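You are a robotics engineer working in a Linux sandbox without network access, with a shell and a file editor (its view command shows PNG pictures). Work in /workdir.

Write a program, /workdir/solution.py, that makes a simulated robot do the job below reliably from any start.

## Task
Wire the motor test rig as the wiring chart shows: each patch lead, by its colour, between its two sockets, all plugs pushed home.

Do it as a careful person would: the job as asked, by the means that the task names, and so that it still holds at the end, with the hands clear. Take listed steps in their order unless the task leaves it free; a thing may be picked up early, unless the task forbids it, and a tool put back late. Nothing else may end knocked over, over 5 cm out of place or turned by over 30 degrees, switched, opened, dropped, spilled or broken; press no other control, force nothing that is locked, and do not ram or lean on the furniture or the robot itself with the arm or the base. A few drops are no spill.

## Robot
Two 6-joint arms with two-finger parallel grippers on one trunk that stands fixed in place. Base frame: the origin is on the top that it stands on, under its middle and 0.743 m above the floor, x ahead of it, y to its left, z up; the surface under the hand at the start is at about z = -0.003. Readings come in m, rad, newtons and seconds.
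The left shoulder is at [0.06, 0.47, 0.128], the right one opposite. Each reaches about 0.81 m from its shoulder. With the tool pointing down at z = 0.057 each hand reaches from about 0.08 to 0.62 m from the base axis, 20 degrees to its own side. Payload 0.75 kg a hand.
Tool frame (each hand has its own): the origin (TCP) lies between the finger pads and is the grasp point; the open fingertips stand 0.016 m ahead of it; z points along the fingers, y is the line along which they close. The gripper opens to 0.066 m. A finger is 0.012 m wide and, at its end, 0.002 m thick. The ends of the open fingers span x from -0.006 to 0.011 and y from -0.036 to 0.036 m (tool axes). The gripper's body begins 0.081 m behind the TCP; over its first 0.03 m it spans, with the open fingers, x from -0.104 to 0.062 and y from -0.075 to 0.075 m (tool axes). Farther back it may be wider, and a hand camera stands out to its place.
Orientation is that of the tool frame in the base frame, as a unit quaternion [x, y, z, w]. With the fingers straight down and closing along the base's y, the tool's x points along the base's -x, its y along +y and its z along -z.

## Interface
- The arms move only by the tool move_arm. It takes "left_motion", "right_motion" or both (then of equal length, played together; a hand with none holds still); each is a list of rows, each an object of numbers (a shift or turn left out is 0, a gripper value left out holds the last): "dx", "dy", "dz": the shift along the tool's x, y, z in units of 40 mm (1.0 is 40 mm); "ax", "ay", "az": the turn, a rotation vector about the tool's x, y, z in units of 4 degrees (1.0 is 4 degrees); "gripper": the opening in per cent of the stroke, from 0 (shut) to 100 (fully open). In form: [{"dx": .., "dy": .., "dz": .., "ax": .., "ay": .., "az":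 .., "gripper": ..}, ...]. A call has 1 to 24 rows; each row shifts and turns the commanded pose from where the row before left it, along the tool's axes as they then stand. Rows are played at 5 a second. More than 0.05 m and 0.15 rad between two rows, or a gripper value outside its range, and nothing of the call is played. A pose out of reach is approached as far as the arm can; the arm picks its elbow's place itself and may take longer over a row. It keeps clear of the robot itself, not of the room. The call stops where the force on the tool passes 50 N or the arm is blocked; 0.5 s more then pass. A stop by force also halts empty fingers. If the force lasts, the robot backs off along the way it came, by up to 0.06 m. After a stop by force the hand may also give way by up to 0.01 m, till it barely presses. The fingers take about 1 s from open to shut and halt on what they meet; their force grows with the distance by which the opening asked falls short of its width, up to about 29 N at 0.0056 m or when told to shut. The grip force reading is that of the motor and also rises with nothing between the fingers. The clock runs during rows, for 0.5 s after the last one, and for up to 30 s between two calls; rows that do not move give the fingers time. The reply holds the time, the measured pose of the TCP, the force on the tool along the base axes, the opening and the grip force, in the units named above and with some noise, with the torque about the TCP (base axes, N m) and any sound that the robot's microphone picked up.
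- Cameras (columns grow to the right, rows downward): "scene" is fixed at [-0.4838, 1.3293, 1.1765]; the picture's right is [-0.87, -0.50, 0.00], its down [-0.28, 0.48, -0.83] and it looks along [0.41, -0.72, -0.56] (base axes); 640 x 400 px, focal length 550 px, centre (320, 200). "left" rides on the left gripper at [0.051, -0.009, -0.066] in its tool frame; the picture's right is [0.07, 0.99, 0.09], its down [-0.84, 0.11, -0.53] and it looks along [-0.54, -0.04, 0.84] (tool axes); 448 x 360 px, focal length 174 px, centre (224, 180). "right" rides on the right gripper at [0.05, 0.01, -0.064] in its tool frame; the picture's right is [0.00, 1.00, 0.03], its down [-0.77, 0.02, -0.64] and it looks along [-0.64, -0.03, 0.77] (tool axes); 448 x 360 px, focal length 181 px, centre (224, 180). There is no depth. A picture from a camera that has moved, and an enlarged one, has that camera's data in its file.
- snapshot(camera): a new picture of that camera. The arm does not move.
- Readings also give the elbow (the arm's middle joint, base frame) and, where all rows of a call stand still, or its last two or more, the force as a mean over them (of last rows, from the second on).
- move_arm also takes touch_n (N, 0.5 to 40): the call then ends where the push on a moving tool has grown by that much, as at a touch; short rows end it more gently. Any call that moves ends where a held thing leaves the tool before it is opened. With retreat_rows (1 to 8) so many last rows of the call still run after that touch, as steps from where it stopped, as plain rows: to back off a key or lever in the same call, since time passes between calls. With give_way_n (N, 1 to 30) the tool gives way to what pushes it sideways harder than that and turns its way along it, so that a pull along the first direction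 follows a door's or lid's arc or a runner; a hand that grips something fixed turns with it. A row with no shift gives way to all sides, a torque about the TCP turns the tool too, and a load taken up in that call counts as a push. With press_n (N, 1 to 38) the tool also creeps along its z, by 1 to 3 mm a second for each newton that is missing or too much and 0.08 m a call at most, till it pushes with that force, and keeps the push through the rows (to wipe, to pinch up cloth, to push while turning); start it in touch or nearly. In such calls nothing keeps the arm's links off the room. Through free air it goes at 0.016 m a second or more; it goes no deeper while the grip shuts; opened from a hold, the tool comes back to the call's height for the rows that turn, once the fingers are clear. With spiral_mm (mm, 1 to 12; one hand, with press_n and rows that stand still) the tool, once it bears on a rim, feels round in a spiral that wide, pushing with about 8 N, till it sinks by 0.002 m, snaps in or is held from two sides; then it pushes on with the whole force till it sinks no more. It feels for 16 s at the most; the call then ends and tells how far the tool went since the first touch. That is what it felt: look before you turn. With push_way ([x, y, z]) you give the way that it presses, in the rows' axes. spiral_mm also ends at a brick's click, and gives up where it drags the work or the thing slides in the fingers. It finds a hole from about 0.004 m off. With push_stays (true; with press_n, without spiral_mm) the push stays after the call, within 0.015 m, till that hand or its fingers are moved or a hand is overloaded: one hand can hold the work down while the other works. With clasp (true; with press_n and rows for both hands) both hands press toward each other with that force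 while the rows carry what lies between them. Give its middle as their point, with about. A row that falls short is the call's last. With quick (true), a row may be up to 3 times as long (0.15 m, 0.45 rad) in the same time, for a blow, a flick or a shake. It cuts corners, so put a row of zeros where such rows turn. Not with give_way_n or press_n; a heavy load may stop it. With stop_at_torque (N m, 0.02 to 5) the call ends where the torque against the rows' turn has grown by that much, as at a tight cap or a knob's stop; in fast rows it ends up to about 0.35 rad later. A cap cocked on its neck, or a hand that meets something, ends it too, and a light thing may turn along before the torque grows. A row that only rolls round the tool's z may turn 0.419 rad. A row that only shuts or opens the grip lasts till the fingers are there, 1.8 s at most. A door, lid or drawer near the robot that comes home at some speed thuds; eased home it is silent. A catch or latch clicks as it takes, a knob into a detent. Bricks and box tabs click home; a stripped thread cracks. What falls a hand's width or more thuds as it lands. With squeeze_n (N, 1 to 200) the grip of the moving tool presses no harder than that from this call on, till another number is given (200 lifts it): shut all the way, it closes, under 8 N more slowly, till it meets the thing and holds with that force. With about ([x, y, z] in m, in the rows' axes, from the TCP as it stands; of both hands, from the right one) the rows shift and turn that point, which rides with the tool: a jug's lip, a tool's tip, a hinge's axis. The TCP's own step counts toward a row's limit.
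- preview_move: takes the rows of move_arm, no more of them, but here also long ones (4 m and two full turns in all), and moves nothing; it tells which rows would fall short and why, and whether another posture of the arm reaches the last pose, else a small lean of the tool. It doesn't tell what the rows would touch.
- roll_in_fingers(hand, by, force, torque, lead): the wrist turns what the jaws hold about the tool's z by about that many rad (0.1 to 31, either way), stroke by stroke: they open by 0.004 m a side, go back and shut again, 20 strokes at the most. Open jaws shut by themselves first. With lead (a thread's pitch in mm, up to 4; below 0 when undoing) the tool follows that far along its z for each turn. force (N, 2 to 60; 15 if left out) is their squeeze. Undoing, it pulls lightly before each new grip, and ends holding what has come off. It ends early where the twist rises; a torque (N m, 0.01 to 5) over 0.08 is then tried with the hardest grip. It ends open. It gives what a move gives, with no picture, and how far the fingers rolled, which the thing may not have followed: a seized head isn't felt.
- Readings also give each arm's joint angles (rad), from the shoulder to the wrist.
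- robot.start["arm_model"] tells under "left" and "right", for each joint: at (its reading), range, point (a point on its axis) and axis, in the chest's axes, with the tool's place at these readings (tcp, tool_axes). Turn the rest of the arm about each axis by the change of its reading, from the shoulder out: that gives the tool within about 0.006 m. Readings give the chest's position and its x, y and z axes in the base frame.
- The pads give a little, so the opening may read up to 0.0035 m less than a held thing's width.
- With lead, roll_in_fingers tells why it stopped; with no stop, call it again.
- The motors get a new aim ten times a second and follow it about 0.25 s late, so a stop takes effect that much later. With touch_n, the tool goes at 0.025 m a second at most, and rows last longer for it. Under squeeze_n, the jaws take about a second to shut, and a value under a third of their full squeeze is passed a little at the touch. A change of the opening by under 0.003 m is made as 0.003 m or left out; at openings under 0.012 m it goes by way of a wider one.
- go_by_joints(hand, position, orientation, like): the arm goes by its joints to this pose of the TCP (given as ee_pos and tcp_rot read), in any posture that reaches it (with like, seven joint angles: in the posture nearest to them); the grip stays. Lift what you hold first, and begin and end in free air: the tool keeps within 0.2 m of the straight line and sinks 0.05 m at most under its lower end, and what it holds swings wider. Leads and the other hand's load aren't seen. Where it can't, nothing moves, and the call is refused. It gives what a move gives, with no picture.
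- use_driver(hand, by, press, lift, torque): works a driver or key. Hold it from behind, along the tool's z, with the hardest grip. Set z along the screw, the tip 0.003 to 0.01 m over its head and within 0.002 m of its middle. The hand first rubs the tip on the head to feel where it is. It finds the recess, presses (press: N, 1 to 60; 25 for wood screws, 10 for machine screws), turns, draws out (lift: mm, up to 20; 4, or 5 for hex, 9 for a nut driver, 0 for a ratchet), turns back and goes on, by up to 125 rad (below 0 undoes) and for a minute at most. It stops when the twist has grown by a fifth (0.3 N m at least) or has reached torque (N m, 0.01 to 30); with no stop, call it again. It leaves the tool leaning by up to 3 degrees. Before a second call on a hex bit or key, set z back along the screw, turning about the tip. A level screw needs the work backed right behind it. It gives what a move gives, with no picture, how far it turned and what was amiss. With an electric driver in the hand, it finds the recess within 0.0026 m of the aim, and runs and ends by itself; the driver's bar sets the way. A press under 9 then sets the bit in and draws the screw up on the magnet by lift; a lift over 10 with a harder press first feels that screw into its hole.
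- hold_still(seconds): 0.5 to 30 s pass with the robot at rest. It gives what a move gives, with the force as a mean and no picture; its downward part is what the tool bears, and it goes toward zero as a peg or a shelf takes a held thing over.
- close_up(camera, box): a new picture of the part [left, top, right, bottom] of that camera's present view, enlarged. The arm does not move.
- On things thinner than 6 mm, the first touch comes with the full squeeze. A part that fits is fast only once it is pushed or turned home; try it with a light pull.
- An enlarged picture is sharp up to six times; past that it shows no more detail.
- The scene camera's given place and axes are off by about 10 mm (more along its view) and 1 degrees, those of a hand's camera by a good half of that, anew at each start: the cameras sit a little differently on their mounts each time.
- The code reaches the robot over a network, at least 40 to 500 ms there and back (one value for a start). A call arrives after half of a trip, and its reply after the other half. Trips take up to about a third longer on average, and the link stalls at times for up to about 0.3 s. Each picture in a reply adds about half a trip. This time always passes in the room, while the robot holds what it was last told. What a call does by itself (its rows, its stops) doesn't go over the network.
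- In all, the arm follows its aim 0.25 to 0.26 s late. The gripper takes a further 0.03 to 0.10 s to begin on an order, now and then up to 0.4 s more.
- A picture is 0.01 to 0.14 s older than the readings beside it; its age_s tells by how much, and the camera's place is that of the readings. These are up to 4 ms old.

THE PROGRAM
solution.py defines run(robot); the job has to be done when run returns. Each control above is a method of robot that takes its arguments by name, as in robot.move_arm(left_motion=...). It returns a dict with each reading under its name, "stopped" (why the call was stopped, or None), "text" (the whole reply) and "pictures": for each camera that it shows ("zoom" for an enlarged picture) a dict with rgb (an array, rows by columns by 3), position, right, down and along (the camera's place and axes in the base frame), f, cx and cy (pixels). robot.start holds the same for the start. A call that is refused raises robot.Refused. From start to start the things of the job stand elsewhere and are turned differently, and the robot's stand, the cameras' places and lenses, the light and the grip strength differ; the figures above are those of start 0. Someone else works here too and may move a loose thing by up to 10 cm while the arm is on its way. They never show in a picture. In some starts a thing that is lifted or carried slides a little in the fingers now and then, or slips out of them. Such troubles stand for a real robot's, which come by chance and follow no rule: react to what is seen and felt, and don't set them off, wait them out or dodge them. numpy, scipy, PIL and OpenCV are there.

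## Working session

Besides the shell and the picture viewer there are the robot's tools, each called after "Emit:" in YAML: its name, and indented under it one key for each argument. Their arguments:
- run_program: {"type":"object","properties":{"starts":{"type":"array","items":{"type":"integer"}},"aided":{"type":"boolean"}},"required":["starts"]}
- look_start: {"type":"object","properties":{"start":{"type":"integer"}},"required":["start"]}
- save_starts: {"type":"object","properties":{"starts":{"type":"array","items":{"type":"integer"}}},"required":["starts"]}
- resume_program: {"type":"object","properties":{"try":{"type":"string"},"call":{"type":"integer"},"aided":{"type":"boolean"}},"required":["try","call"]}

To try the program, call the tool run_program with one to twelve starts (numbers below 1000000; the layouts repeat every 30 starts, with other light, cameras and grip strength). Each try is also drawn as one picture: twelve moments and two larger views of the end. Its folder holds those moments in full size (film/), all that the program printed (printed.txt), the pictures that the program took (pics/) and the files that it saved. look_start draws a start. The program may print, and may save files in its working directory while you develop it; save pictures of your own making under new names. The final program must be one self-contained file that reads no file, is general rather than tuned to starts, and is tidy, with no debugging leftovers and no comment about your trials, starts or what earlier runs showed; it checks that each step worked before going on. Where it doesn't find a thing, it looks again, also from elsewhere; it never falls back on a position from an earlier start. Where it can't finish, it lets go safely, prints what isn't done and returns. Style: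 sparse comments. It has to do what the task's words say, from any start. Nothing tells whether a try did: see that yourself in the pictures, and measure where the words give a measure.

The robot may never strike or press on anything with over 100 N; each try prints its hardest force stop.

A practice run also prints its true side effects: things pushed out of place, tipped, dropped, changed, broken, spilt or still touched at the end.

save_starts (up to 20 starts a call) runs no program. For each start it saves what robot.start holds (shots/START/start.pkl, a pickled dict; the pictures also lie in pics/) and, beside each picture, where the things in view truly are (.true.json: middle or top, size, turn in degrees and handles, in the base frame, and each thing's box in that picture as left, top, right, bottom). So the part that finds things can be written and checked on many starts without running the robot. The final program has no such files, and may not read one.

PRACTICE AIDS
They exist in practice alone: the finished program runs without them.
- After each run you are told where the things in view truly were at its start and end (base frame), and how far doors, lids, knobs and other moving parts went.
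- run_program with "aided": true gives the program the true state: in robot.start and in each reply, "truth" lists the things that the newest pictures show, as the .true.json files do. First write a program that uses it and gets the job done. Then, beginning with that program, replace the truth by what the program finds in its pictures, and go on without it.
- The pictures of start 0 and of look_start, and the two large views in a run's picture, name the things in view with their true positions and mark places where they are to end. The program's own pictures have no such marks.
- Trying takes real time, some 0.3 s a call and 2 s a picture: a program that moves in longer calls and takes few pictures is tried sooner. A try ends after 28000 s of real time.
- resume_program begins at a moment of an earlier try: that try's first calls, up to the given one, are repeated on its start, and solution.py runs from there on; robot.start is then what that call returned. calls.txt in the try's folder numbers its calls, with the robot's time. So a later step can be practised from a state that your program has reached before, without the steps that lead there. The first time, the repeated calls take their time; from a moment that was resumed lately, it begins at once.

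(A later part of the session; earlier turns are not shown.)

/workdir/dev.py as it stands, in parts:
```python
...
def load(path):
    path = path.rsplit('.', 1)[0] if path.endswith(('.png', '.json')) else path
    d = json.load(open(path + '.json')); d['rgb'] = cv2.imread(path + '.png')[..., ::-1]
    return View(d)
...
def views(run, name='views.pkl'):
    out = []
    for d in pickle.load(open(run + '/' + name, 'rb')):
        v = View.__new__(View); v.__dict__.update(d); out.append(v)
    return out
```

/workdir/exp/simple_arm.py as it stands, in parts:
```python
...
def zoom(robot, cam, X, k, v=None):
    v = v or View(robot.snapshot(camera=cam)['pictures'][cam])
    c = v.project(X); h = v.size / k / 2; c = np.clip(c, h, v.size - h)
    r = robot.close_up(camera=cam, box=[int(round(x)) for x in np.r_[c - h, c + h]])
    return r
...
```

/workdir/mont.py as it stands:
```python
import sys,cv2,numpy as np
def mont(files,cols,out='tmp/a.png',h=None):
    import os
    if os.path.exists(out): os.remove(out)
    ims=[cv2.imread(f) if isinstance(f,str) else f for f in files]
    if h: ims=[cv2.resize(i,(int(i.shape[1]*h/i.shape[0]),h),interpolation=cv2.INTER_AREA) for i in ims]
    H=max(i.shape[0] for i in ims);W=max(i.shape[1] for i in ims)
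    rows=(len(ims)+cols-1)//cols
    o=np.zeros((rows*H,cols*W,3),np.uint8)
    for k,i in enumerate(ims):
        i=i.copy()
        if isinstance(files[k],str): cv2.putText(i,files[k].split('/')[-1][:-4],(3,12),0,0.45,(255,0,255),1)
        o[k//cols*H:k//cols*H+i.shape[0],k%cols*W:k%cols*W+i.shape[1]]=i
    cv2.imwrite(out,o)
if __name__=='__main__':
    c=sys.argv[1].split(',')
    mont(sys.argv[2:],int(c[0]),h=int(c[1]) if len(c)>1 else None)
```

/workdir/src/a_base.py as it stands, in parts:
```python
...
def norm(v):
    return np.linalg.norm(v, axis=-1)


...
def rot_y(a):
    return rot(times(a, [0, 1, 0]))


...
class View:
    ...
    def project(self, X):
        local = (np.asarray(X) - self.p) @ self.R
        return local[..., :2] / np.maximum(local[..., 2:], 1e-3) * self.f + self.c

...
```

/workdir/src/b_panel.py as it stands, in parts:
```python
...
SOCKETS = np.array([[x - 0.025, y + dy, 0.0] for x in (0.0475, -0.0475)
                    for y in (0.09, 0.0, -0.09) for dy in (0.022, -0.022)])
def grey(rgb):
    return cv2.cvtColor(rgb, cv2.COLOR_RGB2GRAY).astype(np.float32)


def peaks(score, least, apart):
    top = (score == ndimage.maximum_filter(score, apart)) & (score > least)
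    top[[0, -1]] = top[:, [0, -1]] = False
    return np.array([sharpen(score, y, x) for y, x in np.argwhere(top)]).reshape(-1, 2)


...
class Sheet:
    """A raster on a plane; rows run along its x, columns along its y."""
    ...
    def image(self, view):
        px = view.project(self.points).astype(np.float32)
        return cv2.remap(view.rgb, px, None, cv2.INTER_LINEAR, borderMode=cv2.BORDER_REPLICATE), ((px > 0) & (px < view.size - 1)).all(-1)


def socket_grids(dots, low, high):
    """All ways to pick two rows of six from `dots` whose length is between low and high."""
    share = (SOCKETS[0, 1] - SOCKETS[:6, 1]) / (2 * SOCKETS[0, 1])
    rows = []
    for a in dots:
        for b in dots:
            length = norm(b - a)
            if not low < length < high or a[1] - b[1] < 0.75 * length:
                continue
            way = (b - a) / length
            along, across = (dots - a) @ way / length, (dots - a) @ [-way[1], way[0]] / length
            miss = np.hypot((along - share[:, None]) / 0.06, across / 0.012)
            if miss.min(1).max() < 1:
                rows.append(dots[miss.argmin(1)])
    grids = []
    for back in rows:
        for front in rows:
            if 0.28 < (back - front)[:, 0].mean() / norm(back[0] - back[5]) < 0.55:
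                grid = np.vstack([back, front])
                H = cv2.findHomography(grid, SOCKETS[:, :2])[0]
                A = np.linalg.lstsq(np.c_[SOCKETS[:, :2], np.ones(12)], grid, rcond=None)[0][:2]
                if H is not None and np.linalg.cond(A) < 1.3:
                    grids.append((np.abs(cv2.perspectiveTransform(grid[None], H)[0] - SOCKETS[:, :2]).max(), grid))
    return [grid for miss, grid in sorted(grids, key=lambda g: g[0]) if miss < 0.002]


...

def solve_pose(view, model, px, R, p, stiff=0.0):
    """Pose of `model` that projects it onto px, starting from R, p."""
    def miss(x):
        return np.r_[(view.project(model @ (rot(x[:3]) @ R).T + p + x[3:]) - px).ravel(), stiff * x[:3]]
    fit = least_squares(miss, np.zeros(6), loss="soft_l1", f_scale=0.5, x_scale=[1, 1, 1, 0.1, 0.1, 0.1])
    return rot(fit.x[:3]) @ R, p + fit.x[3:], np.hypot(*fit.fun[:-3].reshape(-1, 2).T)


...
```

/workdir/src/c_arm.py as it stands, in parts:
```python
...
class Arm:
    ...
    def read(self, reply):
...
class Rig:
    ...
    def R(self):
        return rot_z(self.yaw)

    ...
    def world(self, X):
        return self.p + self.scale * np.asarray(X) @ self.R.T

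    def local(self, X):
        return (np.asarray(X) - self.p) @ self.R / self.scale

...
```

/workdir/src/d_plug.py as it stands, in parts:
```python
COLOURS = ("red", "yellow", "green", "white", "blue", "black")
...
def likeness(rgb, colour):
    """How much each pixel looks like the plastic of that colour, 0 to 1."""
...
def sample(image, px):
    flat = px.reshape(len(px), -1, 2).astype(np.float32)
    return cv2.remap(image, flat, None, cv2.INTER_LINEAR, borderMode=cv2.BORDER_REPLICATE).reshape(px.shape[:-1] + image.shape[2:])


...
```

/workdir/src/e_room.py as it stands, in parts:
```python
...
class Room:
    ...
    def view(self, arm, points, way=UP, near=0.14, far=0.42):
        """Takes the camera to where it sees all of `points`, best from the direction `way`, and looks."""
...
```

Emit:
run_program:
  starts: [5,8,9,32,44,47]
  aided: true

```text
start 5: the program ran to its end; ended at 135 s after 88 calls; force stops 0; side effects: none; picture: runs/027_start5/film.png
truly, at the start (base frame, m): red patch lead middle [0.413, -0.302, -0.005]; red banana plug middle [0.351, -0.209, -0.002], turned 23.0 degrees; red banana plug middle [0.459, -0.211, -0.002], turned -5.0 degrees; yellow patch lead middle [0.238, 0.262, -0.005]; yellow banana plug middle [0.171, 0.191, -0.002], turned -31.0 degrees; yellow banana plug middle [0.207, 0.169, -0.002], turned -31.0 degrees; green patch lead middle [0.444, -0.318, -0.005]; green banana plug middle [0.443, -0.222, -0.002], turned -13.0 degrees; green banana plug middle [0.484, -0.228, -0.002], turned -8.0 degrees; white patch lead middle [0.422, 0.278, -0.005]; white banana plug middle [0.444, 0.179, -0.002], turned 20.0 degrees; white banana plug middle [0.468, 0.2, -0.002], turned 28.0 degrees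; blue patch lead middle [0.389, 0.275, -0.002]; blue banana plug middle [0.331, 0.188, -0.002], turned -35.0 degrees; blue banana plug middle [0.319, 0.233, -0.002], turned -63.0 degrees; black patch lead middle [0.218, -0.3, -0.002]
truly, at the end (base frame, m): red patch lead middle [0.413, -0.302, -0.005]; red banana plug middle [0.351, -0.209, -0.002], turned 23.0 degrees; red banana plug middle [0.459, -0.211, -0.002], turned -5.0 degrees; yellow patch lead middle [0.238, 0.262, -0.005]; yellow banana plug middle [0.171, 0.191, -0.002], turned -31.0 degrees; yellow banana plug middle [0.207, 0.169, -0.002], turned -31.0 degrees; green patch lead middle [0.444, -0.318, -0.005]; green banana plug middle [0.443, -0.222, -0.002], turned -13.0 degrees; green banana plug middle [0.484, -0.228, -0.002], turned -8.0 degrees; white patch lead middle [0.422, 0.278, -0.005]; white banana plug middle [0.444, 0.179, -0.002], turned 20.0 degrees; white banana plug middle [0.468, 0.2, -0.002], turned 28.0 degrees; blue patch lead middle [0.389, 0.275, -0.002]; blue banana plug middle [0.331, 0.188, -0.002], turned -35.0 degrees; blue banana plug middle [0.319, 0.233, -0.002], turned -63.0 degrees; black patch lead middle [0.218, -0.3, -0.002]

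start 8: the program ran to its end; ended at 133 s after 88 calls; force stops 0; side effects: none; picture: runs/027_start8/film.png
truly, at the start (base frame, m): red patch lead middle [0.359, -0.414, 0.001]; red banana plug middle [0.327, -0.332, 0.004], turned -18.0 degrees; red banana plug middle [0.39, -0.309, 0.004], turned 0.0 degrees; yellow patch lead middle [0.344, 0.268, 0.0]; yellow banana plug middle [0.271, 0.202, 0.004], turned -36.0 degrees; yellow banana plug middle [0.305, 0.177, 0.004], turned -36.0 degrees; green patch lead middle [0.525, -0.317, 0.004]; green banana plug middle [0.464, -0.228, 0.004], turned 30.0 degrees; green banana plug middle [0.459, -0.293, 0.004], turned 87.0 degrees; white patch lead middle [0.456, 0.232, 0.0]; white banana plug middle [0.466, 0.113, 0.004], turned 7.0 degrees; white banana plug middle [0.485, 0.172, 0.004], turned 10.0 degrees; blue patch lead middle [0.409, 0.256, 0.002]; blue banana plug middle [0.394, 0.166, 0.004], turned 9.0 degrees; blue banana plug middle [0.415, 0.155, 0.004], turned -2.0 degrees; black patch lead middle [0.255, -0.383, 0.0]
truly, at the end (base frame, m): red patch lead middle [0.359, -0.414, 0.001]; red banana plug middle [0.327, -0.332, 0.004], turned -18.0 degrees; red banana plug middle [0.39, -0.309, 0.004], turned 0.0 degrees; yellow patch lead middle [0.344, 0.268, 0.0]; yellow banana plug middle [0.271, 0.202, 0.004], turned -36.0 degrees; yellow banana plug middle [0.305, 0.177, 0.004], turned -36.0 degrees; green patch lead middle [0.525, -0.317, 0.004]; green banana plug middle [0.464, -0.228, 0.004], turned 30.0 degrees; green banana plug middle [0.459, -0.293, 0.004], turned 87.0 degrees; white patch lead middle [0.456, 0.232, 0.0]; white banana plug middle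 [0.466, 0.113, 0.004], turned 7.0 degrees; white banana plug middle [0.485, 0.172, 0.004], turned 10.0 degrees; blue patch lead middle [0.409, 0.256, 0.002]; blue banana plug middle [0.394, 0.166, 0.004], turned 9.0 degrees; blue banana plug middle [0.415, 0.155, 0.004], turned -2.0 degrees; black patch lead middle [0.255, -0.383, 0.0]

start 9: the program ran to its end; ended at 132 s after 92 calls; force stops 0; side effects: none; picture: runs/027_start9/film.png
truly, at the start (base frame, m): red patch lead middle [0.266, -0.336, 0.002]; red banana plug middle [0.238, -0.219, 0.005], turned 8.0 degrees; red banana plug middle [0.293, -0.269, 0.005], turned 3.0 degrees; yellow patch lead middle [0.199, 0.286, 0.002]; yellow banana plug middle [0.136, 0.199, 0.005], turned -29.0 degrees; green patch lead middle [0.441, -0.32, 0.002]; green banana plug middle [0.356, -0.274, 0.005], turned 59.0 degrees; green banana plug middle [0.396, -0.228, 0.005], turned 34.0 degrees; white patch lead middle [0.356, 0.241, 0.002]; white banana plug middle [0.309, 0.126, 0.005], turned -34.0 degrees; white banana plug middle [0.434, 0.195, 0.005], turned 21.0 degrees; blue patch lead middle [0.332, 0.274, 0.003]; blue banana plug middle [0.26, 0.213, 0.005], turned -43.0 degrees; blue banana plug middle [0.273, 0.196, 0.005], turned -44.0 degrees; black patch lead middle [0.103, -0.246, 0.002]; motor test rig middle [0.258, -0.034, 0.029], turned -93.0 degrees
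truly, at the end (base frame, m): red patch lead middle [0.266, -0.336, 0.002]; red banana plug middle [0.238, -0.219, 0.005], turned 8.0 degrees; red banana plug middle [0.293, -0.269, 0.005], turned 3.0 degrees; yellow patch lead middle [0.199, 0.286, 0.002]; yellow banana plug middle [0.136, 0.199, 0.005], turned -29.0 degrees; green patch lead middle [0.441, -0.32, 0.002]; green banana plug middle [0.356, -0.274, 0.005], turned 59.0 degrees; green banana plug middle [0.396, -0.228, 0.005], turned 34.0 degrees; white patch lead middle [0.356, 0.241, 0.002]; white banana plug middle [0.309, 0.126, 0.005], turned -34.0 degrees; blue patch lead middle [0.332, 0.274, 0.003]; blue banana plug middle [0.26, 0.213, 0.005], turned -43.0 degrees; blue banana plug middle [0.273, 0.196, 0.005], turned -44.0 degrees; black patch lead middle [0.103, -0.246, 0.002]; black banana plug middle [0.082, -0.136, 0.005], turned 20.0 degrees; model rocket middle [0.43, 0.38, 0.042], turned -90.0 degrees

start 32: the program ran to its end; ended at 141 s after 89 calls; force stops 0; side effects: none; picture: runs/027_start32/film.png
truly, at the start (base frame, m): red patch lead middle [0.434, -0.348, 0.001]; red banana plug middle [0.371, -0.27, 0.005], turned 24.0 degrees; red banana plug middle [0.421, -0.244, 0.005], turned 22.0 degrees; yellow patch lead middle [0.28, 0.274, 0.001]; yellow banana plug middle [0.259, 0.234, 0.005], turned 21.0 degrees; yellow banana plug middle [0.244, 0.154, 0.005], turned -30.0 degrees; green patch lead middle [0.54, -0.258, 0.003]; green banana plug middle [0.452, -0.192, 0.005], turned 56.0 degrees; green banana plug middle [0.471, -0.221, 0.005], turned 74.0 degrees; white patch lead middle [0.49, 0.295, 0.001]; white banana plug middle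 [0.435, 0.243, 0.005], turned -25.0 degrees; white banana plug middle [0.496, 0.166, 0.005], turned 1.0 degrees; blue patch lead middle [0.354, 0.296, 0.001]; blue banana plug middle [0.388, 0.186, 0.005], turned 36.0 degrees; blue banana plug middle [0.387, 0.228, 0.005], turned 4.0 degrees; black patch lead middle [0.298, -0.303, 0.001]
truly, at the end (base frame, m): red patch lead middle [0.434, -0.348, 0.001]; red banana plug middle [0.371, -0.27, 0.005], turned 24.0 degrees; red banana plug middle [0.421, -0.244, 0.005], turned 22.0 degrees; yellow patch lead middle [0.28, 0.274, 0.001]; yellow banana plug middle [0.259, 0.234, 0.005], turned 21.0 degrees; yellow banana plug middle [0.244, 0.154, 0.005], turned -30.0 degrees; green patch lead middle [0.54, -0.258, 0.003]; green banana plug middle [0.452, -0.192, 0.005], turned 56.0 degrees; green banana plug middle [0.471, -0.221, 0.005], turned 74.0 degrees; white patch lead middle [0.49, 0.295, 0.001]; white banana plug middle [0.435, 0.243, 0.005], turned -25.0 degrees; white banana plug middle [0.496, 0.166, 0.005], turned 1.0 degrees; blue patch lead middle [0.354, 0.296, 0.001]; blue banana plug middle [0.388, 0.186, 0.005], turned 36.0 degrees; blue banana plug middle [0.387, 0.228, 0.005], turned 4.0 degrees; black patch lead middle [0.298, -0.303, 0.001]

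start 44: the program ran to its end; ended at 144 s after 90 calls; force stops 0; side effects: none; picture: runs/027_start44/film.png
truly, at the start (base frame, m): red patch lead middle [0.39, -0.358, 0.001]; red banana plug middle [0.312, -0.318, 0.001], turned 23.0 degrees; red banana plug middle [0.387, -0.239, 0.001], turned 6.0 degrees; yellow patch lead middle [0.262, 0.241, -0.002]; yellow banana plug middle [0.262, 0.129, 0.001], turned -4.0 degrees; yellow banana plug middle [0.324, 0.179, 0.001], turned 20.0 degrees; green patch lead middle [0.421, -0.372, -0.002]; green banana plug middle [0.419, -0.277, 0.001], turned -7.0 degrees; green banana plug middle [0.458, -0.285, 0.001], turned -29.0 degrees; white patch lead middle [0.487, 0.272, -0.002]; white banana plug middle [0.441, 0.172, 0.001], turned -16.0 degrees; white banana plug middle [0.515, 0.187, 0.001], turned -13.0 degrees; blue patch lead middle [0.395, 0.258, -0.002]; blue banana plug middle [0.375, 0.172, 0.001], turned -6.0 degrees; blue banana plug middle [0.396, 0.155, 0.001], turned -5.0 degrees; black patch lead middle [0.273, -0.312, -0.002]
truly, at the end (base frame, m): red patch lead middle [0.39, -0.358, 0.001]; red banana plug middle [0.312, -0.318, 0.001], turned 23.0 degrees; red banana plug middle [0.387, -0.239, 0.001], turned 6.0 degrees; yellow patch lead middle [0.262, 0.241, -0.002]; yellow banana plug middle [0.262, 0.129, 0.001], turned -4.0 degrees; yellow banana plug middle [0.324, 0.179, 0.001], turned 20.0 degrees; green patch lead middle [0.421, -0.372, -0.002]; green banana plug middle [0.419, -0.277, 0.001], turned -7.0 degrees; green banana plug middle [0.458, -0.285, 0.001], turned -29.0 degrees; white patch lead middle [0.487, 0.272, -0.002]; white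 banana plug middle [0.441, 0.172, 0.001], turned -16.0 degrees; white banana plug middle [0.515, 0.187, 0.001], turned -13.0 degrees; blue patch lead middle [0.395, 0.258, -0.002]; blue banana plug middle [0.375, 0.172, 0.001], turned -6.0 degrees; blue banana plug middle [0.396, 0.155, 0.001], turned -5.0 degrees; black patch lead middle [0.273, -0.312, -0.002]

start 47: the program ran to its end; ended at 158 s after 91 calls; force stops 0; side effects: none; picture: runs/027_start47/film.png
truly, at the start (base frame, m): red patch lead middle [0.316, -0.393, 0.001]; red banana plug middle [0.303, -0.31, 0.003], turned 13.0 degrees; red banana plug middle [0.34, -0.293, 0.003], turned -6.0 degrees; yellow patch lead middle [0.121, 0.204, 0.0]; yellow banana plug middle [0.143, 0.093, 0.003], turned 21.0 degrees; yellow banana plug middle [0.196, 0.149, 0.003], turned 28.0 degrees; green patch lead middle [0.329, -0.372, 0.005]; green banana plug middle [0.358, -0.264, 0.004], turned -7.0 degrees; green banana plug middle [0.431, -0.362, 0.003], turned -71.0 degrees; white patch lead middle [0.427, 0.26, 0.0]; white banana plug middle [0.404, 0.179, 0.003], turned 22.0 degrees; white banana plug middle [0.475, 0.154, 0.003], turned 15.0 degrees; blue patch lead middle [0.303, 0.236, 0.001]; blue banana plug middle [0.364, 0.176, 0.003], turned 51.0 degrees; blue banana plug middle [0.304, 0.133, 0.003], turned 13.0 degrees; black patch lead middle [0.26, -0.386, 0.001]
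truly, at the end (base frame, m): red patch lead middle [0.316, -0.393, 0.001]; red banana plug middle [0.303, -0.31, 0.003], turned 13.0 degrees; red banana plug middle [0.34, -0.293, 0.003], turned -6.0 degrees; yellow patch lead middle [0.121, 0.204, 0.0]; yellow banana plug middle [0.143, 0.093, 0.003], turned 21.0 degrees; yellow banana plug middle [0.196, 0.149, 0.003], turned 28.0 degrees; green patch lead middle [0.329, -0.372, 0.005]; green banana plug middle [0.358, -0.264, 0.004], turned -7.0 degrees; green banana plug middle [0.431, -0.362, 0.003], turned -71.0 degrees; white patch lead middle [0.427, 0.26, 0.0]; white banana plug middle [0.404, 0.179, 0.003], turned 22.0 degrees; white banana plug middle [0.475, 0.154, 0.003], turned 15.0 degrees; blue patch lead middle [0.303, 0.236, 0.001]; blue banana plug middle [0.364, 0.176, 0.003], turned 51.0 degrees; blue banana plug middle [0.304, 0.133, 0.003], turned 13.0 degrees; black patch lead middle [0.26, -0.386, 0.001]
```

```bash
cd /workdir && for d in runs/027*; do echo $d; grep . $d/printed.txt | sed 's/.*\]\], //' | cut -c1-200; done; cat > tmp/t.py <<'E'
from dev import *
V=views('runs/026_start3')
mont([v.rgb[...,::-1] for v in V],5,h=280); print([(v.tag,v.size,round(v.f)) for v in V])
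E
./py tmp/t.py
```

```text
runs/027_start32
'p': [0.3571, -0.01937, 0.04731], 'yaw': 0.03432854327425544, 's': 1.0763647441414144} # 50 74.3
runs/027_start44
'p': [0.32926, -0.03408, 0.03672], 'yaw': -0.18366083422408355, 's': 0.9347426309056324} # 51 85.4
runs/027_start47
'p': [0.29498, -0.09075, 0.04299], 'yaw': 0.002178281432534022, 's': 1.0188324215844229} # 51 88.6
runs/027_start5
'p': [0.34401, -0.00878, 0.03499], 'yaw': -0.006185007944822529, 's': 0.9662781887795574} # 50 79.2
runs/027_start8
'p': [0.32439, -0.06985, 0.04235], 'yaw': 0.001462414206450103, 's': 0.9933815559960305} # 50 76.5
runs/027_start9
'p': [0.25705, -0.03165, 0.04339], 'yaw': -0.047071016199452864, 's': 0.9836196665739387} # 54 78.1
[('chart', array([448, 360]), 256), ('survey', array([448, 360]), 516), ('survey', array([448, 360]), 462), ('survey', array([448, 360]), 459), ('survey', array([448, 360]), 388), ('survey', array([448, 360]), 445), ('survey', array([448, 360]), 331), ('chart', array([448, 360]), 271), ('survey', array([448, 360]), 478), ('survey', array([448, 360]), 514), ('survey', array([448, 360]), 474), ('survey', array([448, 360]), 490), ('survey', array([448, 360]), 511), ('survey', array([448, 360]), 467), ('survey', array([448, 360]), 486), ('survey', array([448, 360]), 464), ('survey', array([448, 360]), 526)]
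```

View /workdir/tmp/a.png

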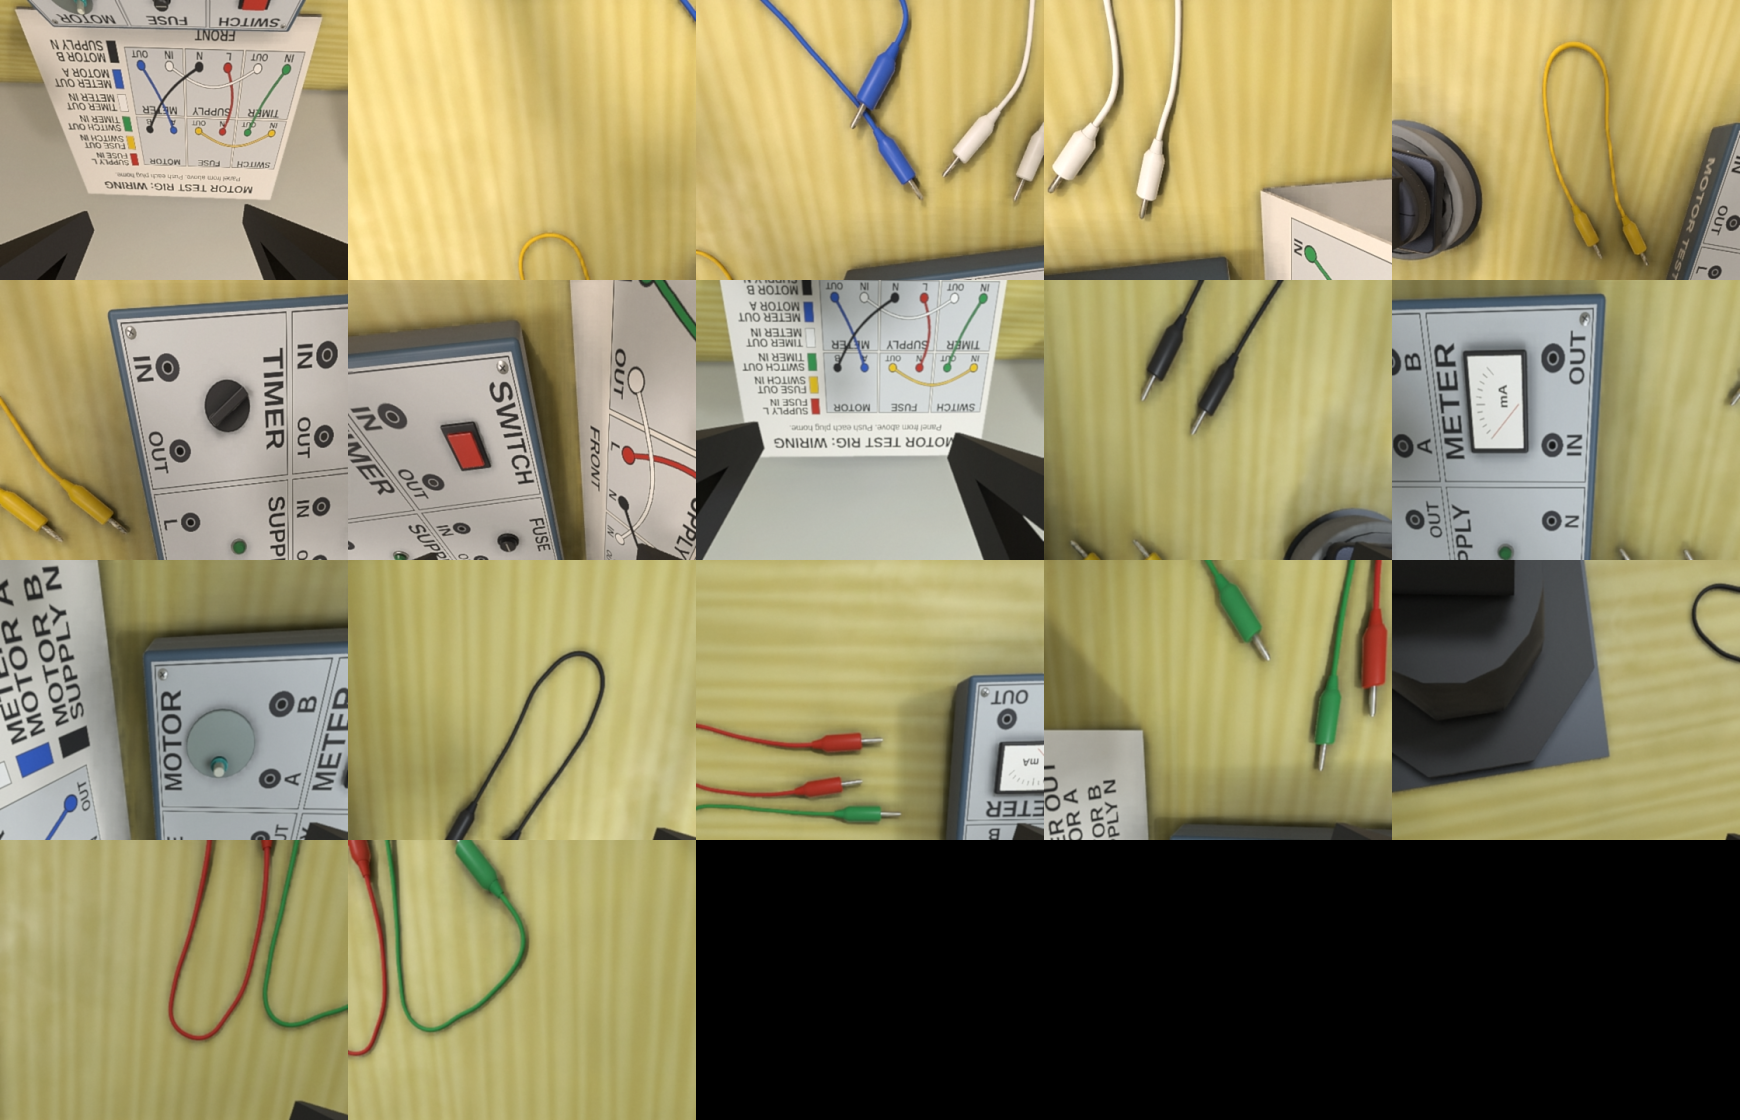

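```bash
cd /workdir && cat > tmp/t.py <<'E'
from dev import *
RUNS=sorted(glob.glob('runs/02[67]*'))
ims=[]
for r in RUNS:
    C = eval([l for l in open(r + '/printed.txt') if l.startswith('CAL=')][0][4:]); rig = Rig(); rig.p = np.array(C['p']); rig.yaw = C['yaw']; rig.scale = C['s']
    for v in views(r):
        if v.tag=='chart':
            ax=rig.R@rot_y(-1.0)
            sh=Sheet(rig.world([0.2,0,0.07]),ax,(0.17,0.28),0.001); ims.append(sh.image(v)[0][::-1,::-1,::-1])
            for t in v.truth:
                if 'chart' in t['name'] or 'sheet' in t['name'] or 'leaflet' in t['name']: print(r,t)
    print({t['name'] for v in views(r) for t in v.truth if 'plug' not in t['name'] and 'lead' not in t['name']})
mont(ims,4,h=250)
E
./py tmp/t.py
```

```text
set()
set()
set()
set()
set()
set()
{'motor test rig', 'wiring chart', 'model rocket'}
```

View /workdir/tmp/a.png

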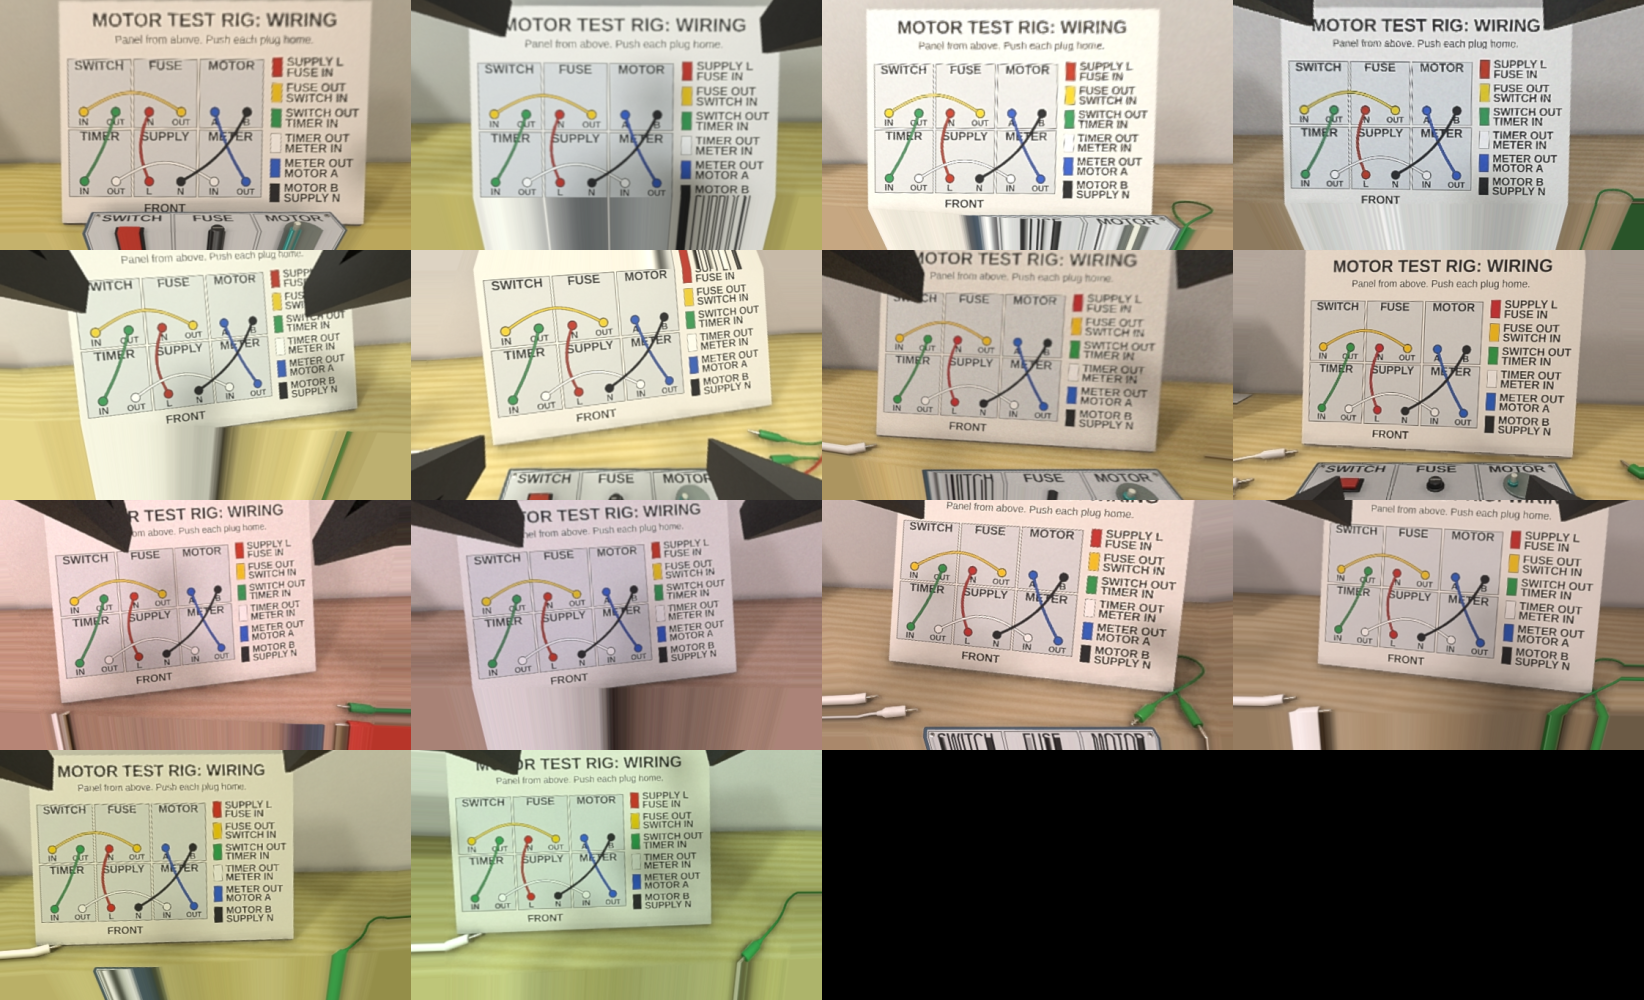

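```bash
cd /workdir && cat >> dev.py <<'E'
RUNS=sorted(glob.glob('/workdir/runs/02[67]*'))
def rig_of(r):
    C = eval([l for l in open(r + '/printed.txt') if l.startswith('CAL=')][0][4:]); rig = Rig(); rig.p = np.array(C['p']); rig.yaw = C['yaw']; rig.scale = C['s']; return rig
E
cat > tmp/t.py <<'E'
from dev import *
print(views(RUNS[0])[2].truth[:3])
ims=[]
for r in RUNS:
    rig=rig_of(r); sh=Sheet([0.3,-0.07,rig.table+0.006],np.eye(3),(0.3,0.42),0.001); out=np.zeros(sh.points.shape,np.uint8); best=np.full(sh.points.shape[:2],9.)
    for v in views(r):
        if v.tag=='survey':
            im,ins=sh.image(v); d=np.where(ins,norm(sh.points-v.X),9); m=d<best; out[m]=im[m]; best[m]=d[m]
    ims.append(out[::-1,::-1,::-1])
mont(ims[1:],2,h=560)
E
./py tmp/t.py
```

```text
[{'name': 'red patch lead', 'centre': [0.33, -0.356, 0.001], 'corners': [[0.308, -0.408, 0.0], [0.337, -0.41, 0.0], [0.353, -0.295, 0.005], [0.314, -0.28, 0.005]], 'top_z': 0.005}, {'name': 'red banana plug', 'centre': [0.311, -0.252, 0.005], 'size': [0.013, 0.013, 0.058], 'yaw': 6.0, 'tilt': 90, 'foot_top_z': [-0.004, 0.013]}, {'name': 'red banana plug', 'centre': [0.347, -0.267, 0.005], 'size': [0.013, 0.013, 0.058], 'yaw': 11.0, 'tilt': 90, 'foot_top_z': [-0.004, 0.013]}]
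```

View /workdir/tmp/a.png

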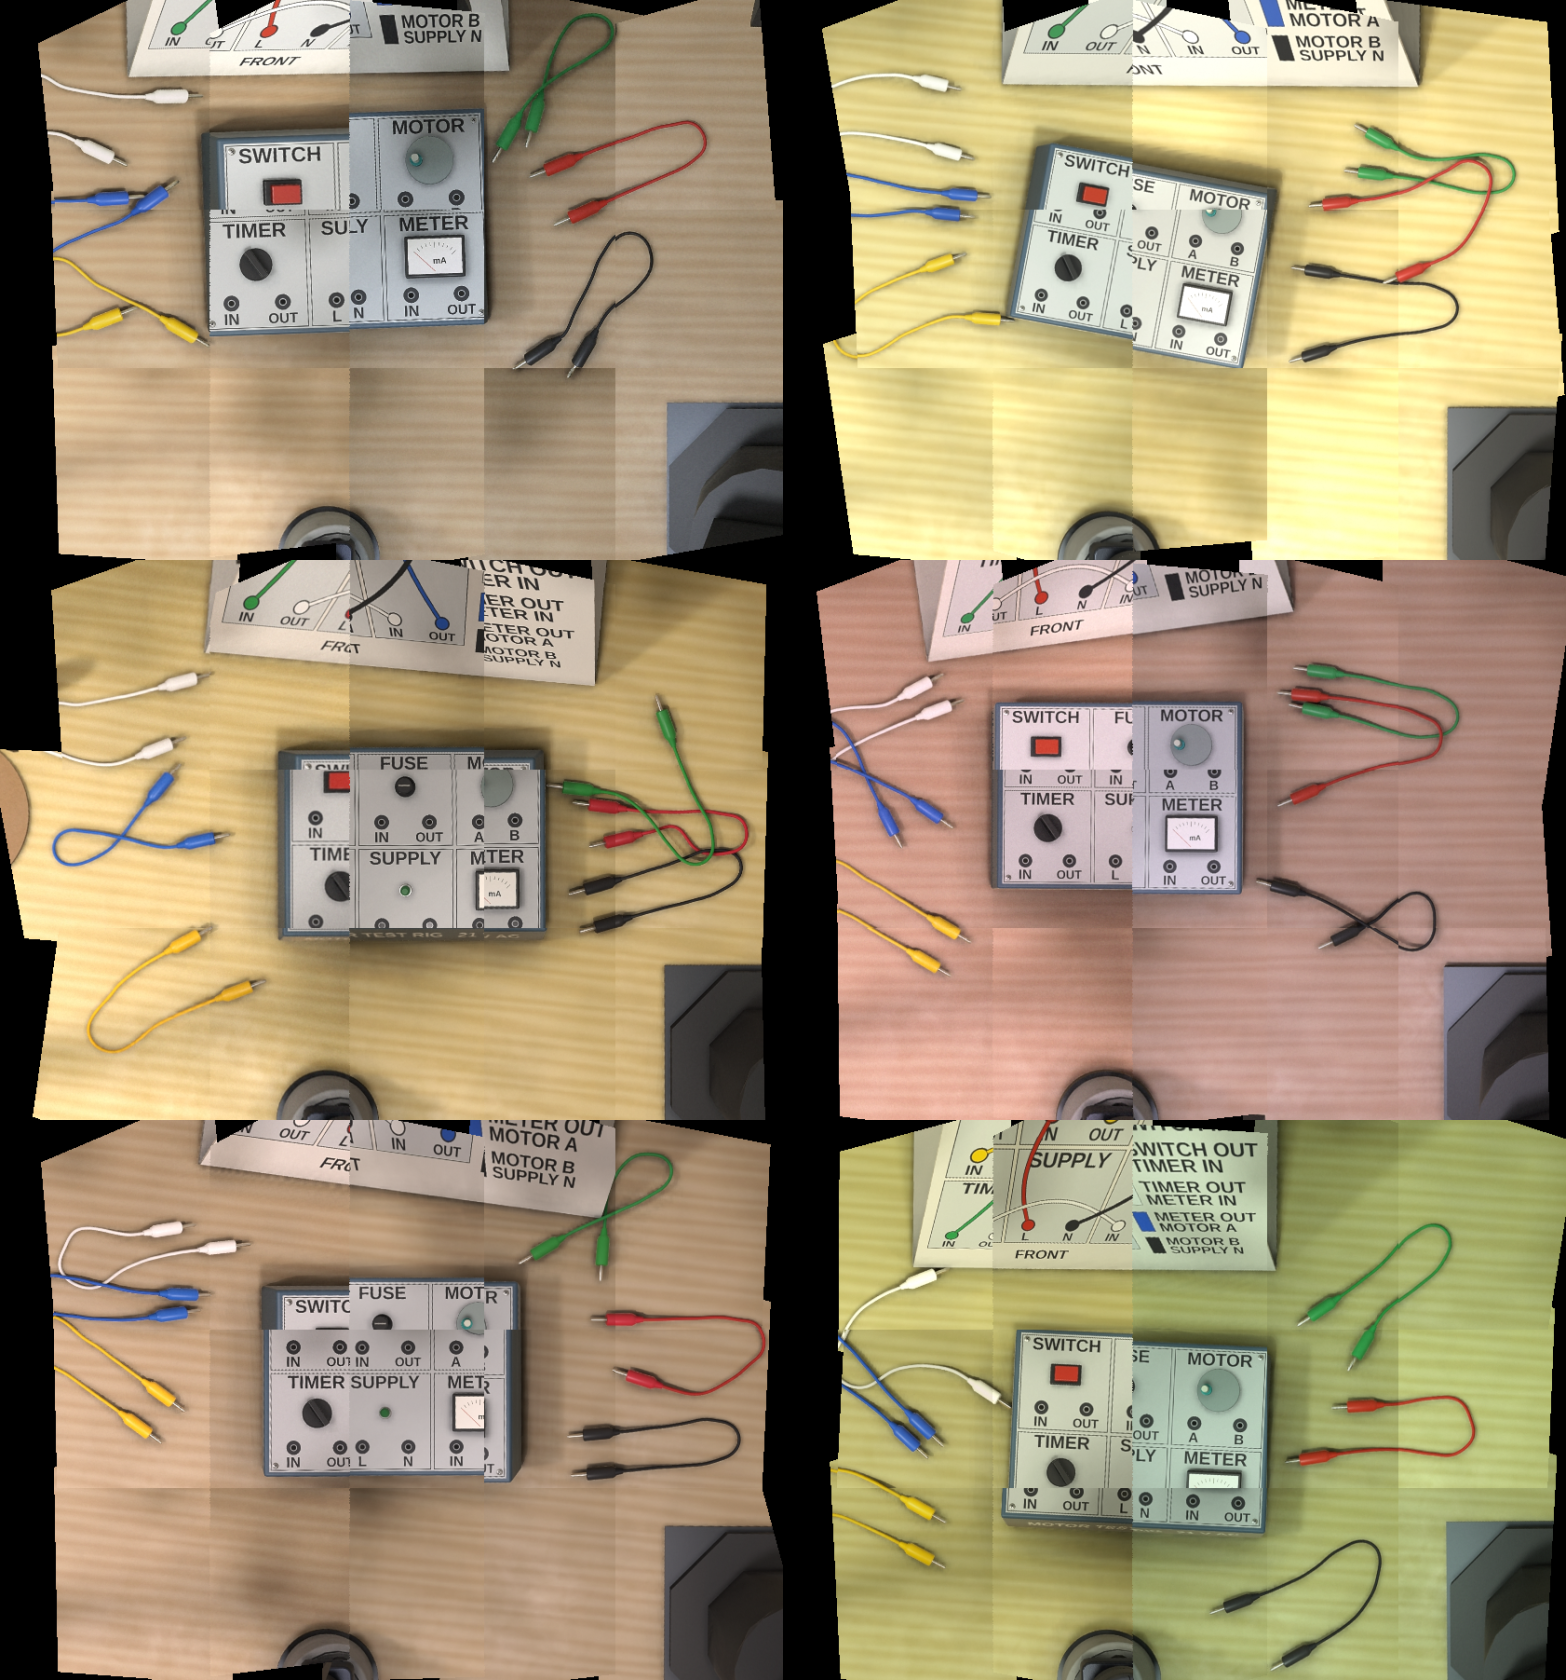

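```bash
cd /workdir && cat > tmp/t.py <<'E'
from dev import *
for r in RUNS:
    rig=rig_of(r); V=views(r)
    for side,vs in (('L',V[1:7]),('R',V[8:])):
        pan=[];tab=[];pl={}
        for v in vs:
            im,ins=Sheet(rig.p,rig.R,(0.09,0.13),0.002).image(v); pan.append(im[ins])
            for t in v.truth:
                if 'plug' in t['name']:
                    X=np.array(t['centre']); px=v.project(X)
                    if (px>20).all() and (px<v.size-20).all():
                        x,y=px.astype(int); c=t['name'].split()[0]; w=v.rgb[y-8:y+9,x-8:x+9].reshape(-1,3); k=np.argsort(-likeness(w,c))[:150]
                        pl[c]=np.median(w[k],0).astype(int); tab.append(np.median(v.rgb.reshape(-1,3),0))
        print(r[-7:],side,'pan',np.median(np.vstack(pan),0).astype(int),'tab',np.median(tab,0).astype(int),*[f'{c} {p}' for c,p in sorted(pl.items())])
E
./py tmp/t.py
```

```text
_start3 L pan [176 170 162] tab [210 187 116] blue [ 62  95 183] white [255 251 238] yellow [151 118  21]
_start3 R pan [162 169 171] tab [181 174 109] green [ 57 136  80] red [166  53  40]
start32 L pan [194 195 192] tab [193 164 131] blue [ 63 103 196] white [237 230 225] yellow [229 195  41]
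start32 R pan [160 166 171] tab [163 144 120] black [42 44 44] green [ 44 114  61] red [166  53  44]
start44 L pan [220 227 215] tab [228 215 148] blue [ 63 102 182] white [252 253 240] yellow [226 193  43]
start44 R pan [229 230 215] tab [243 221 145] green [ 73 159  84] red [200  70  55]
start47 L pan [189 183 178] tab [210 181 129] blue [ 57  99 179] white [245 232 220] yellow [225 166  38]
start47 R pan [162 156 152] tab [169 146  98] green [ 58 130  61] red [168  45  49]
_start5 L pan [208 189 194] tab [200 150 133] blue [ 65  88 176] white [255 231 236] yellow [224 169  38]
_start5 R pan [180 172 184] tab [171 133 120] green [ 59 124  75] red [159  51  43]
_start8 L pan [186 175 174] tab [201 165 133] blue [ 58 102 187] white [255 246 242] yellow [255 201  43]
_start8 R pan [182 174 173] tab [164 136 109] green [ 55 128  57] red [181  48  55]
_start9 L pan [172 175 152] tab [180 173 106] blue [ 53  89 163] white [254 251 225] yellow [193 159  13]
_start9 R pan [167 187 170] tab [155 162  97] black [47 52 44] green [ 51 150  71] red [177  56  34]
```

```bash
cd /workdir && python3 - <<'E'
s=open('src/b_panel.py').read()
a=s.index('def socket_grids'); b=s.index('def solve_pose')
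s=s[:a]+'''def socket_grids(dots, least):
    """The sockets' pattern, laid so that at least `least` of them meet `dots` (in mm); the best ways first."""
    found, model, grids = dots @ (1, 1j), 1000 * SOCKETS @ (1, 1j, 0), []
    for i, j in ((0, 11), (5, 6), (1, 10)):
        stretch = (found[:, None] - found) / (model[i] - model[j])
        for a, b in np.argwhere(np.abs(stretch - 1.1) < 0.55):
            gaps = np.abs(found[b] + stretch[a, b] * (model[:, None] - model[j]) - found)
            near = gaps.min(1) < 13
            if near.sum() >= least:
                H, met = cv2.findHomography(SOCKETS[near, :2], dots[gaps.argmin(1)[near]], cv2.RANSAC, 2.5)
                if met.sum() >= least:
                    grids.append((-met.sum(), cv2.perspectiveTransform(SOCKETS[None, :, :2], H)[0]))
    return [grid for _, grid in sorted(grids, key=lambda g: g[0])]


def dark_discs(shade, least):
    disc = np.clip(np.hypot(*np.mgrid[-10:11, -10:11]) - 6.2, 0, 1).astype(np.float32)
    score = cv2.matchTemplate(shade, disc, cv2.TM_CCOEFF_NORMED)
    score[cv2.matchTemplate(shade, disc - disc.mean(), cv2.TM_CCORR) < 30 * disc.size * disc.var()] = 0
    return peaks(score, least, 15) + 10


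def find_sockets(view, centre):
    sheet = Sheet(centre, np.eye(3), (0.24, 0.32), 0.001)
    grids = socket_grids(dark_discs(grey(sheet.image(view)[0]), 0.68), 12)
    return view.project(sheet.world(grids[0])) if grids else None


def read_chart(view, centre, axes):
    """The colour of the chart's dot at each socket, and the pixels of these dots; None if it isn't legible."""
    sheet = Sheet(centre, axes, (0.22, 0.32), 0.001)
    rgb = sheet.image(view)[0].astype(np.float32)
    rgb *= 220 / (ndimage.grey_closing(cv2.blur(rgb, (3, 3)), (31, 31, 1)) + 1)
    for grid in socket_grids(dark_discs(rgb.min(-1), 0.5), 10):
        dots = sample(cv2.blur(rgb, (5, 5)), grid[:, ::-1])
        marks = np.array([likeness(dots, colour) for colour in COLOURS])
        if (np.bincount(marks.argmax(0)) == 2).all() and marks.max(0).min() > 0.4:
            return [COLOURS[k] for k in marks.argmax(0)], view.project(sheet.world(grid))
    return None


'''+s[b:]
open('src/b_panel.py','w').write(s)
E
cat > tmp/t.py <<'E'
from dev import *
for r in RUNS:
    rig=rig_of(r); P=[]
    for v in views(r):
        if v.tag=='chart':
            ax=rig.R@rot_y(-1.0); c=rig.world([0.24,0,0.07]); t=time.time(); f=read_chart(v,c,ax)
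            if f is None: print(r,'none'); continue
            R,p,e=solve_pose(v,SOCKETS,f[1],ax,c); P.append((v.p,p,R))
            print(r[-7:],''.join(c[0] if c!='black' else 'k' for c in f[0]),'%.2f'%(time.time()-t),rig.local(p),R[:,0],R[:,1],e.max().round(2))
    if len(P)==2:
        (e0,p0,R0),(e1,p1,R1)=P; d=(p0-e0)-(p1-e1); s=(e1-e0)@d/(d@d); p=e0+s*(p0-e0); print('   s',s,'base',norm(e1-e0),'bottom',rig.local(p+s*R0@[-0.129,0,0]), 'mono s', (rig.table-e0[2])/(p0+R0@[-0.129,0,0]-e0)[2])
    fs=sorted(glob.glob(r+'/pics/*zoom.png'))[:2]
    for f in fs: print(find_sockets(load(f),np.array([.32,-.06,.04])) is not None,end=' ')
E
./py tmp/t.py
```

```text
_start3 ygrybkgwrkwb 0.14 [0.2001 0.0537 0.0653] [0.4956 0.0284 0.8681] [-0.0559  0.9984 -0.0008] 0.05
_start3 ygrybkgwrkwb 0.14 [0.198  0.0549 0.0615] [0.4992 0.0287 0.866 ] [-0.0546  0.9985 -0.0016] 0.04
   s 0.9757890301825949 base 0.18094243137964489 bottom [ 0.1302  0.054  -0.0387] mono s 1.0044116768426723
True True start32 ygrybkgwrkwb 0.16 [0.2243 0.0786 0.059 ] [0.4973 0.0099 0.8675] [-0.0192  0.9998 -0.0004] 0.01
start32 ygrybkgwrkwb 0.09 [0.2227 0.0815 0.0562] [0.5015 0.0101 0.8651] [-0.0174  0.9998 -0.0016] 0.09
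   s 0.9735953315627706 base 0.16855732676741533 bottom [ 0.1561  0.0796 -0.0396] mono s 1.0002586937465723
True True start44 ygrybkgwrkwb 0.09 [0.2424 0.0407 0.1011] [ 0.4966 -0.0041  0.868 ] [0.0047 1.     0.0021] 0.02
start44 ygrybkgwrkwb 0.09 [0.2412 0.041  0.1043] [ 0.4966 -0.0032  0.868 ] [0.0043 1.     0.0012] 0.07
   s 1.0588545407513272 base 0.05823776948459847 bottom [ 0.1912  0.0307 -0.0371] mono s 1.0840871783062584
True True start47 ygrybkgwrkwb 0.12 [0.2563 0.0699 0.072 ] [ 0.4932 -0.0415  0.8689] [ 0.0885  0.9961 -0.0026] 0.03
start47 ygrybkgwrkwb 0.08 [0.2553 0.0703 0.0712] [ 0.4973 -0.0449  0.8664] [0.0898 0.996  0.0001] 0.04
   s 1.0012922443572567 base 0.1569552526386214 bottom [ 0.1943  0.0753 -0.0384] mono s 1.0234131017767283
True True _start5 ygrybkgwrkwb 0.09 [0.2548 0.082  0.0544] [0.4898 0.0667 0.8693] [-0.1391  0.9903  0.0024] 0.05
_start5 ygrybkgwrkwb 0.09 [0.2565 0.0886 0.0531] [0.4921 0.0689 0.8678] [-0.1383  0.9904 -0.0002] 0.02
   s 0.9282468251939944 base 0.08700052726905529 bottom [ 0.1696  0.0717 -0.0339] mono s 0.956909312231664
True True _start8 ygrybkgwrkwb 0.10 [0.2656 0.0503 0.0877] [ 0.4932 -0.0672  0.8673] [0.134  0.991  0.0006] 0.03
_start8 ygrybkgwrkwb 0.10 [0.2655 0.046  0.0864] [ 0.4926 -0.0666  0.8677] [ 0.1342  0.991  -0.0001] 0.02
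   s 1.0329472767969232 base 0.13945542644910439 bottom [ 0.2114  0.0572 -0.0375] mono s 1.0527458532714618
True True _start9 ygrybkgwrkwb 0.08 [0.2753 0.1298 0.0494] [ 0.496  -0.0046  0.8683] [0.0081 1.     0.0007] 0.09
_start9 ygrybkgwrkwb 0.08 [0.2648 0.1374 0.0428] [ 0.4971 -0.0047  0.8677] [0.0067 1.     0.0016] 0.05
   s 0.9270940659994026 base 0.1817458226987991 bottom [ 0.1834  0.1198 -0.0393] mono s 0.9436052697980117
False False <string>:54: RuntimeWarning: overflow encountered in scalar negative
```

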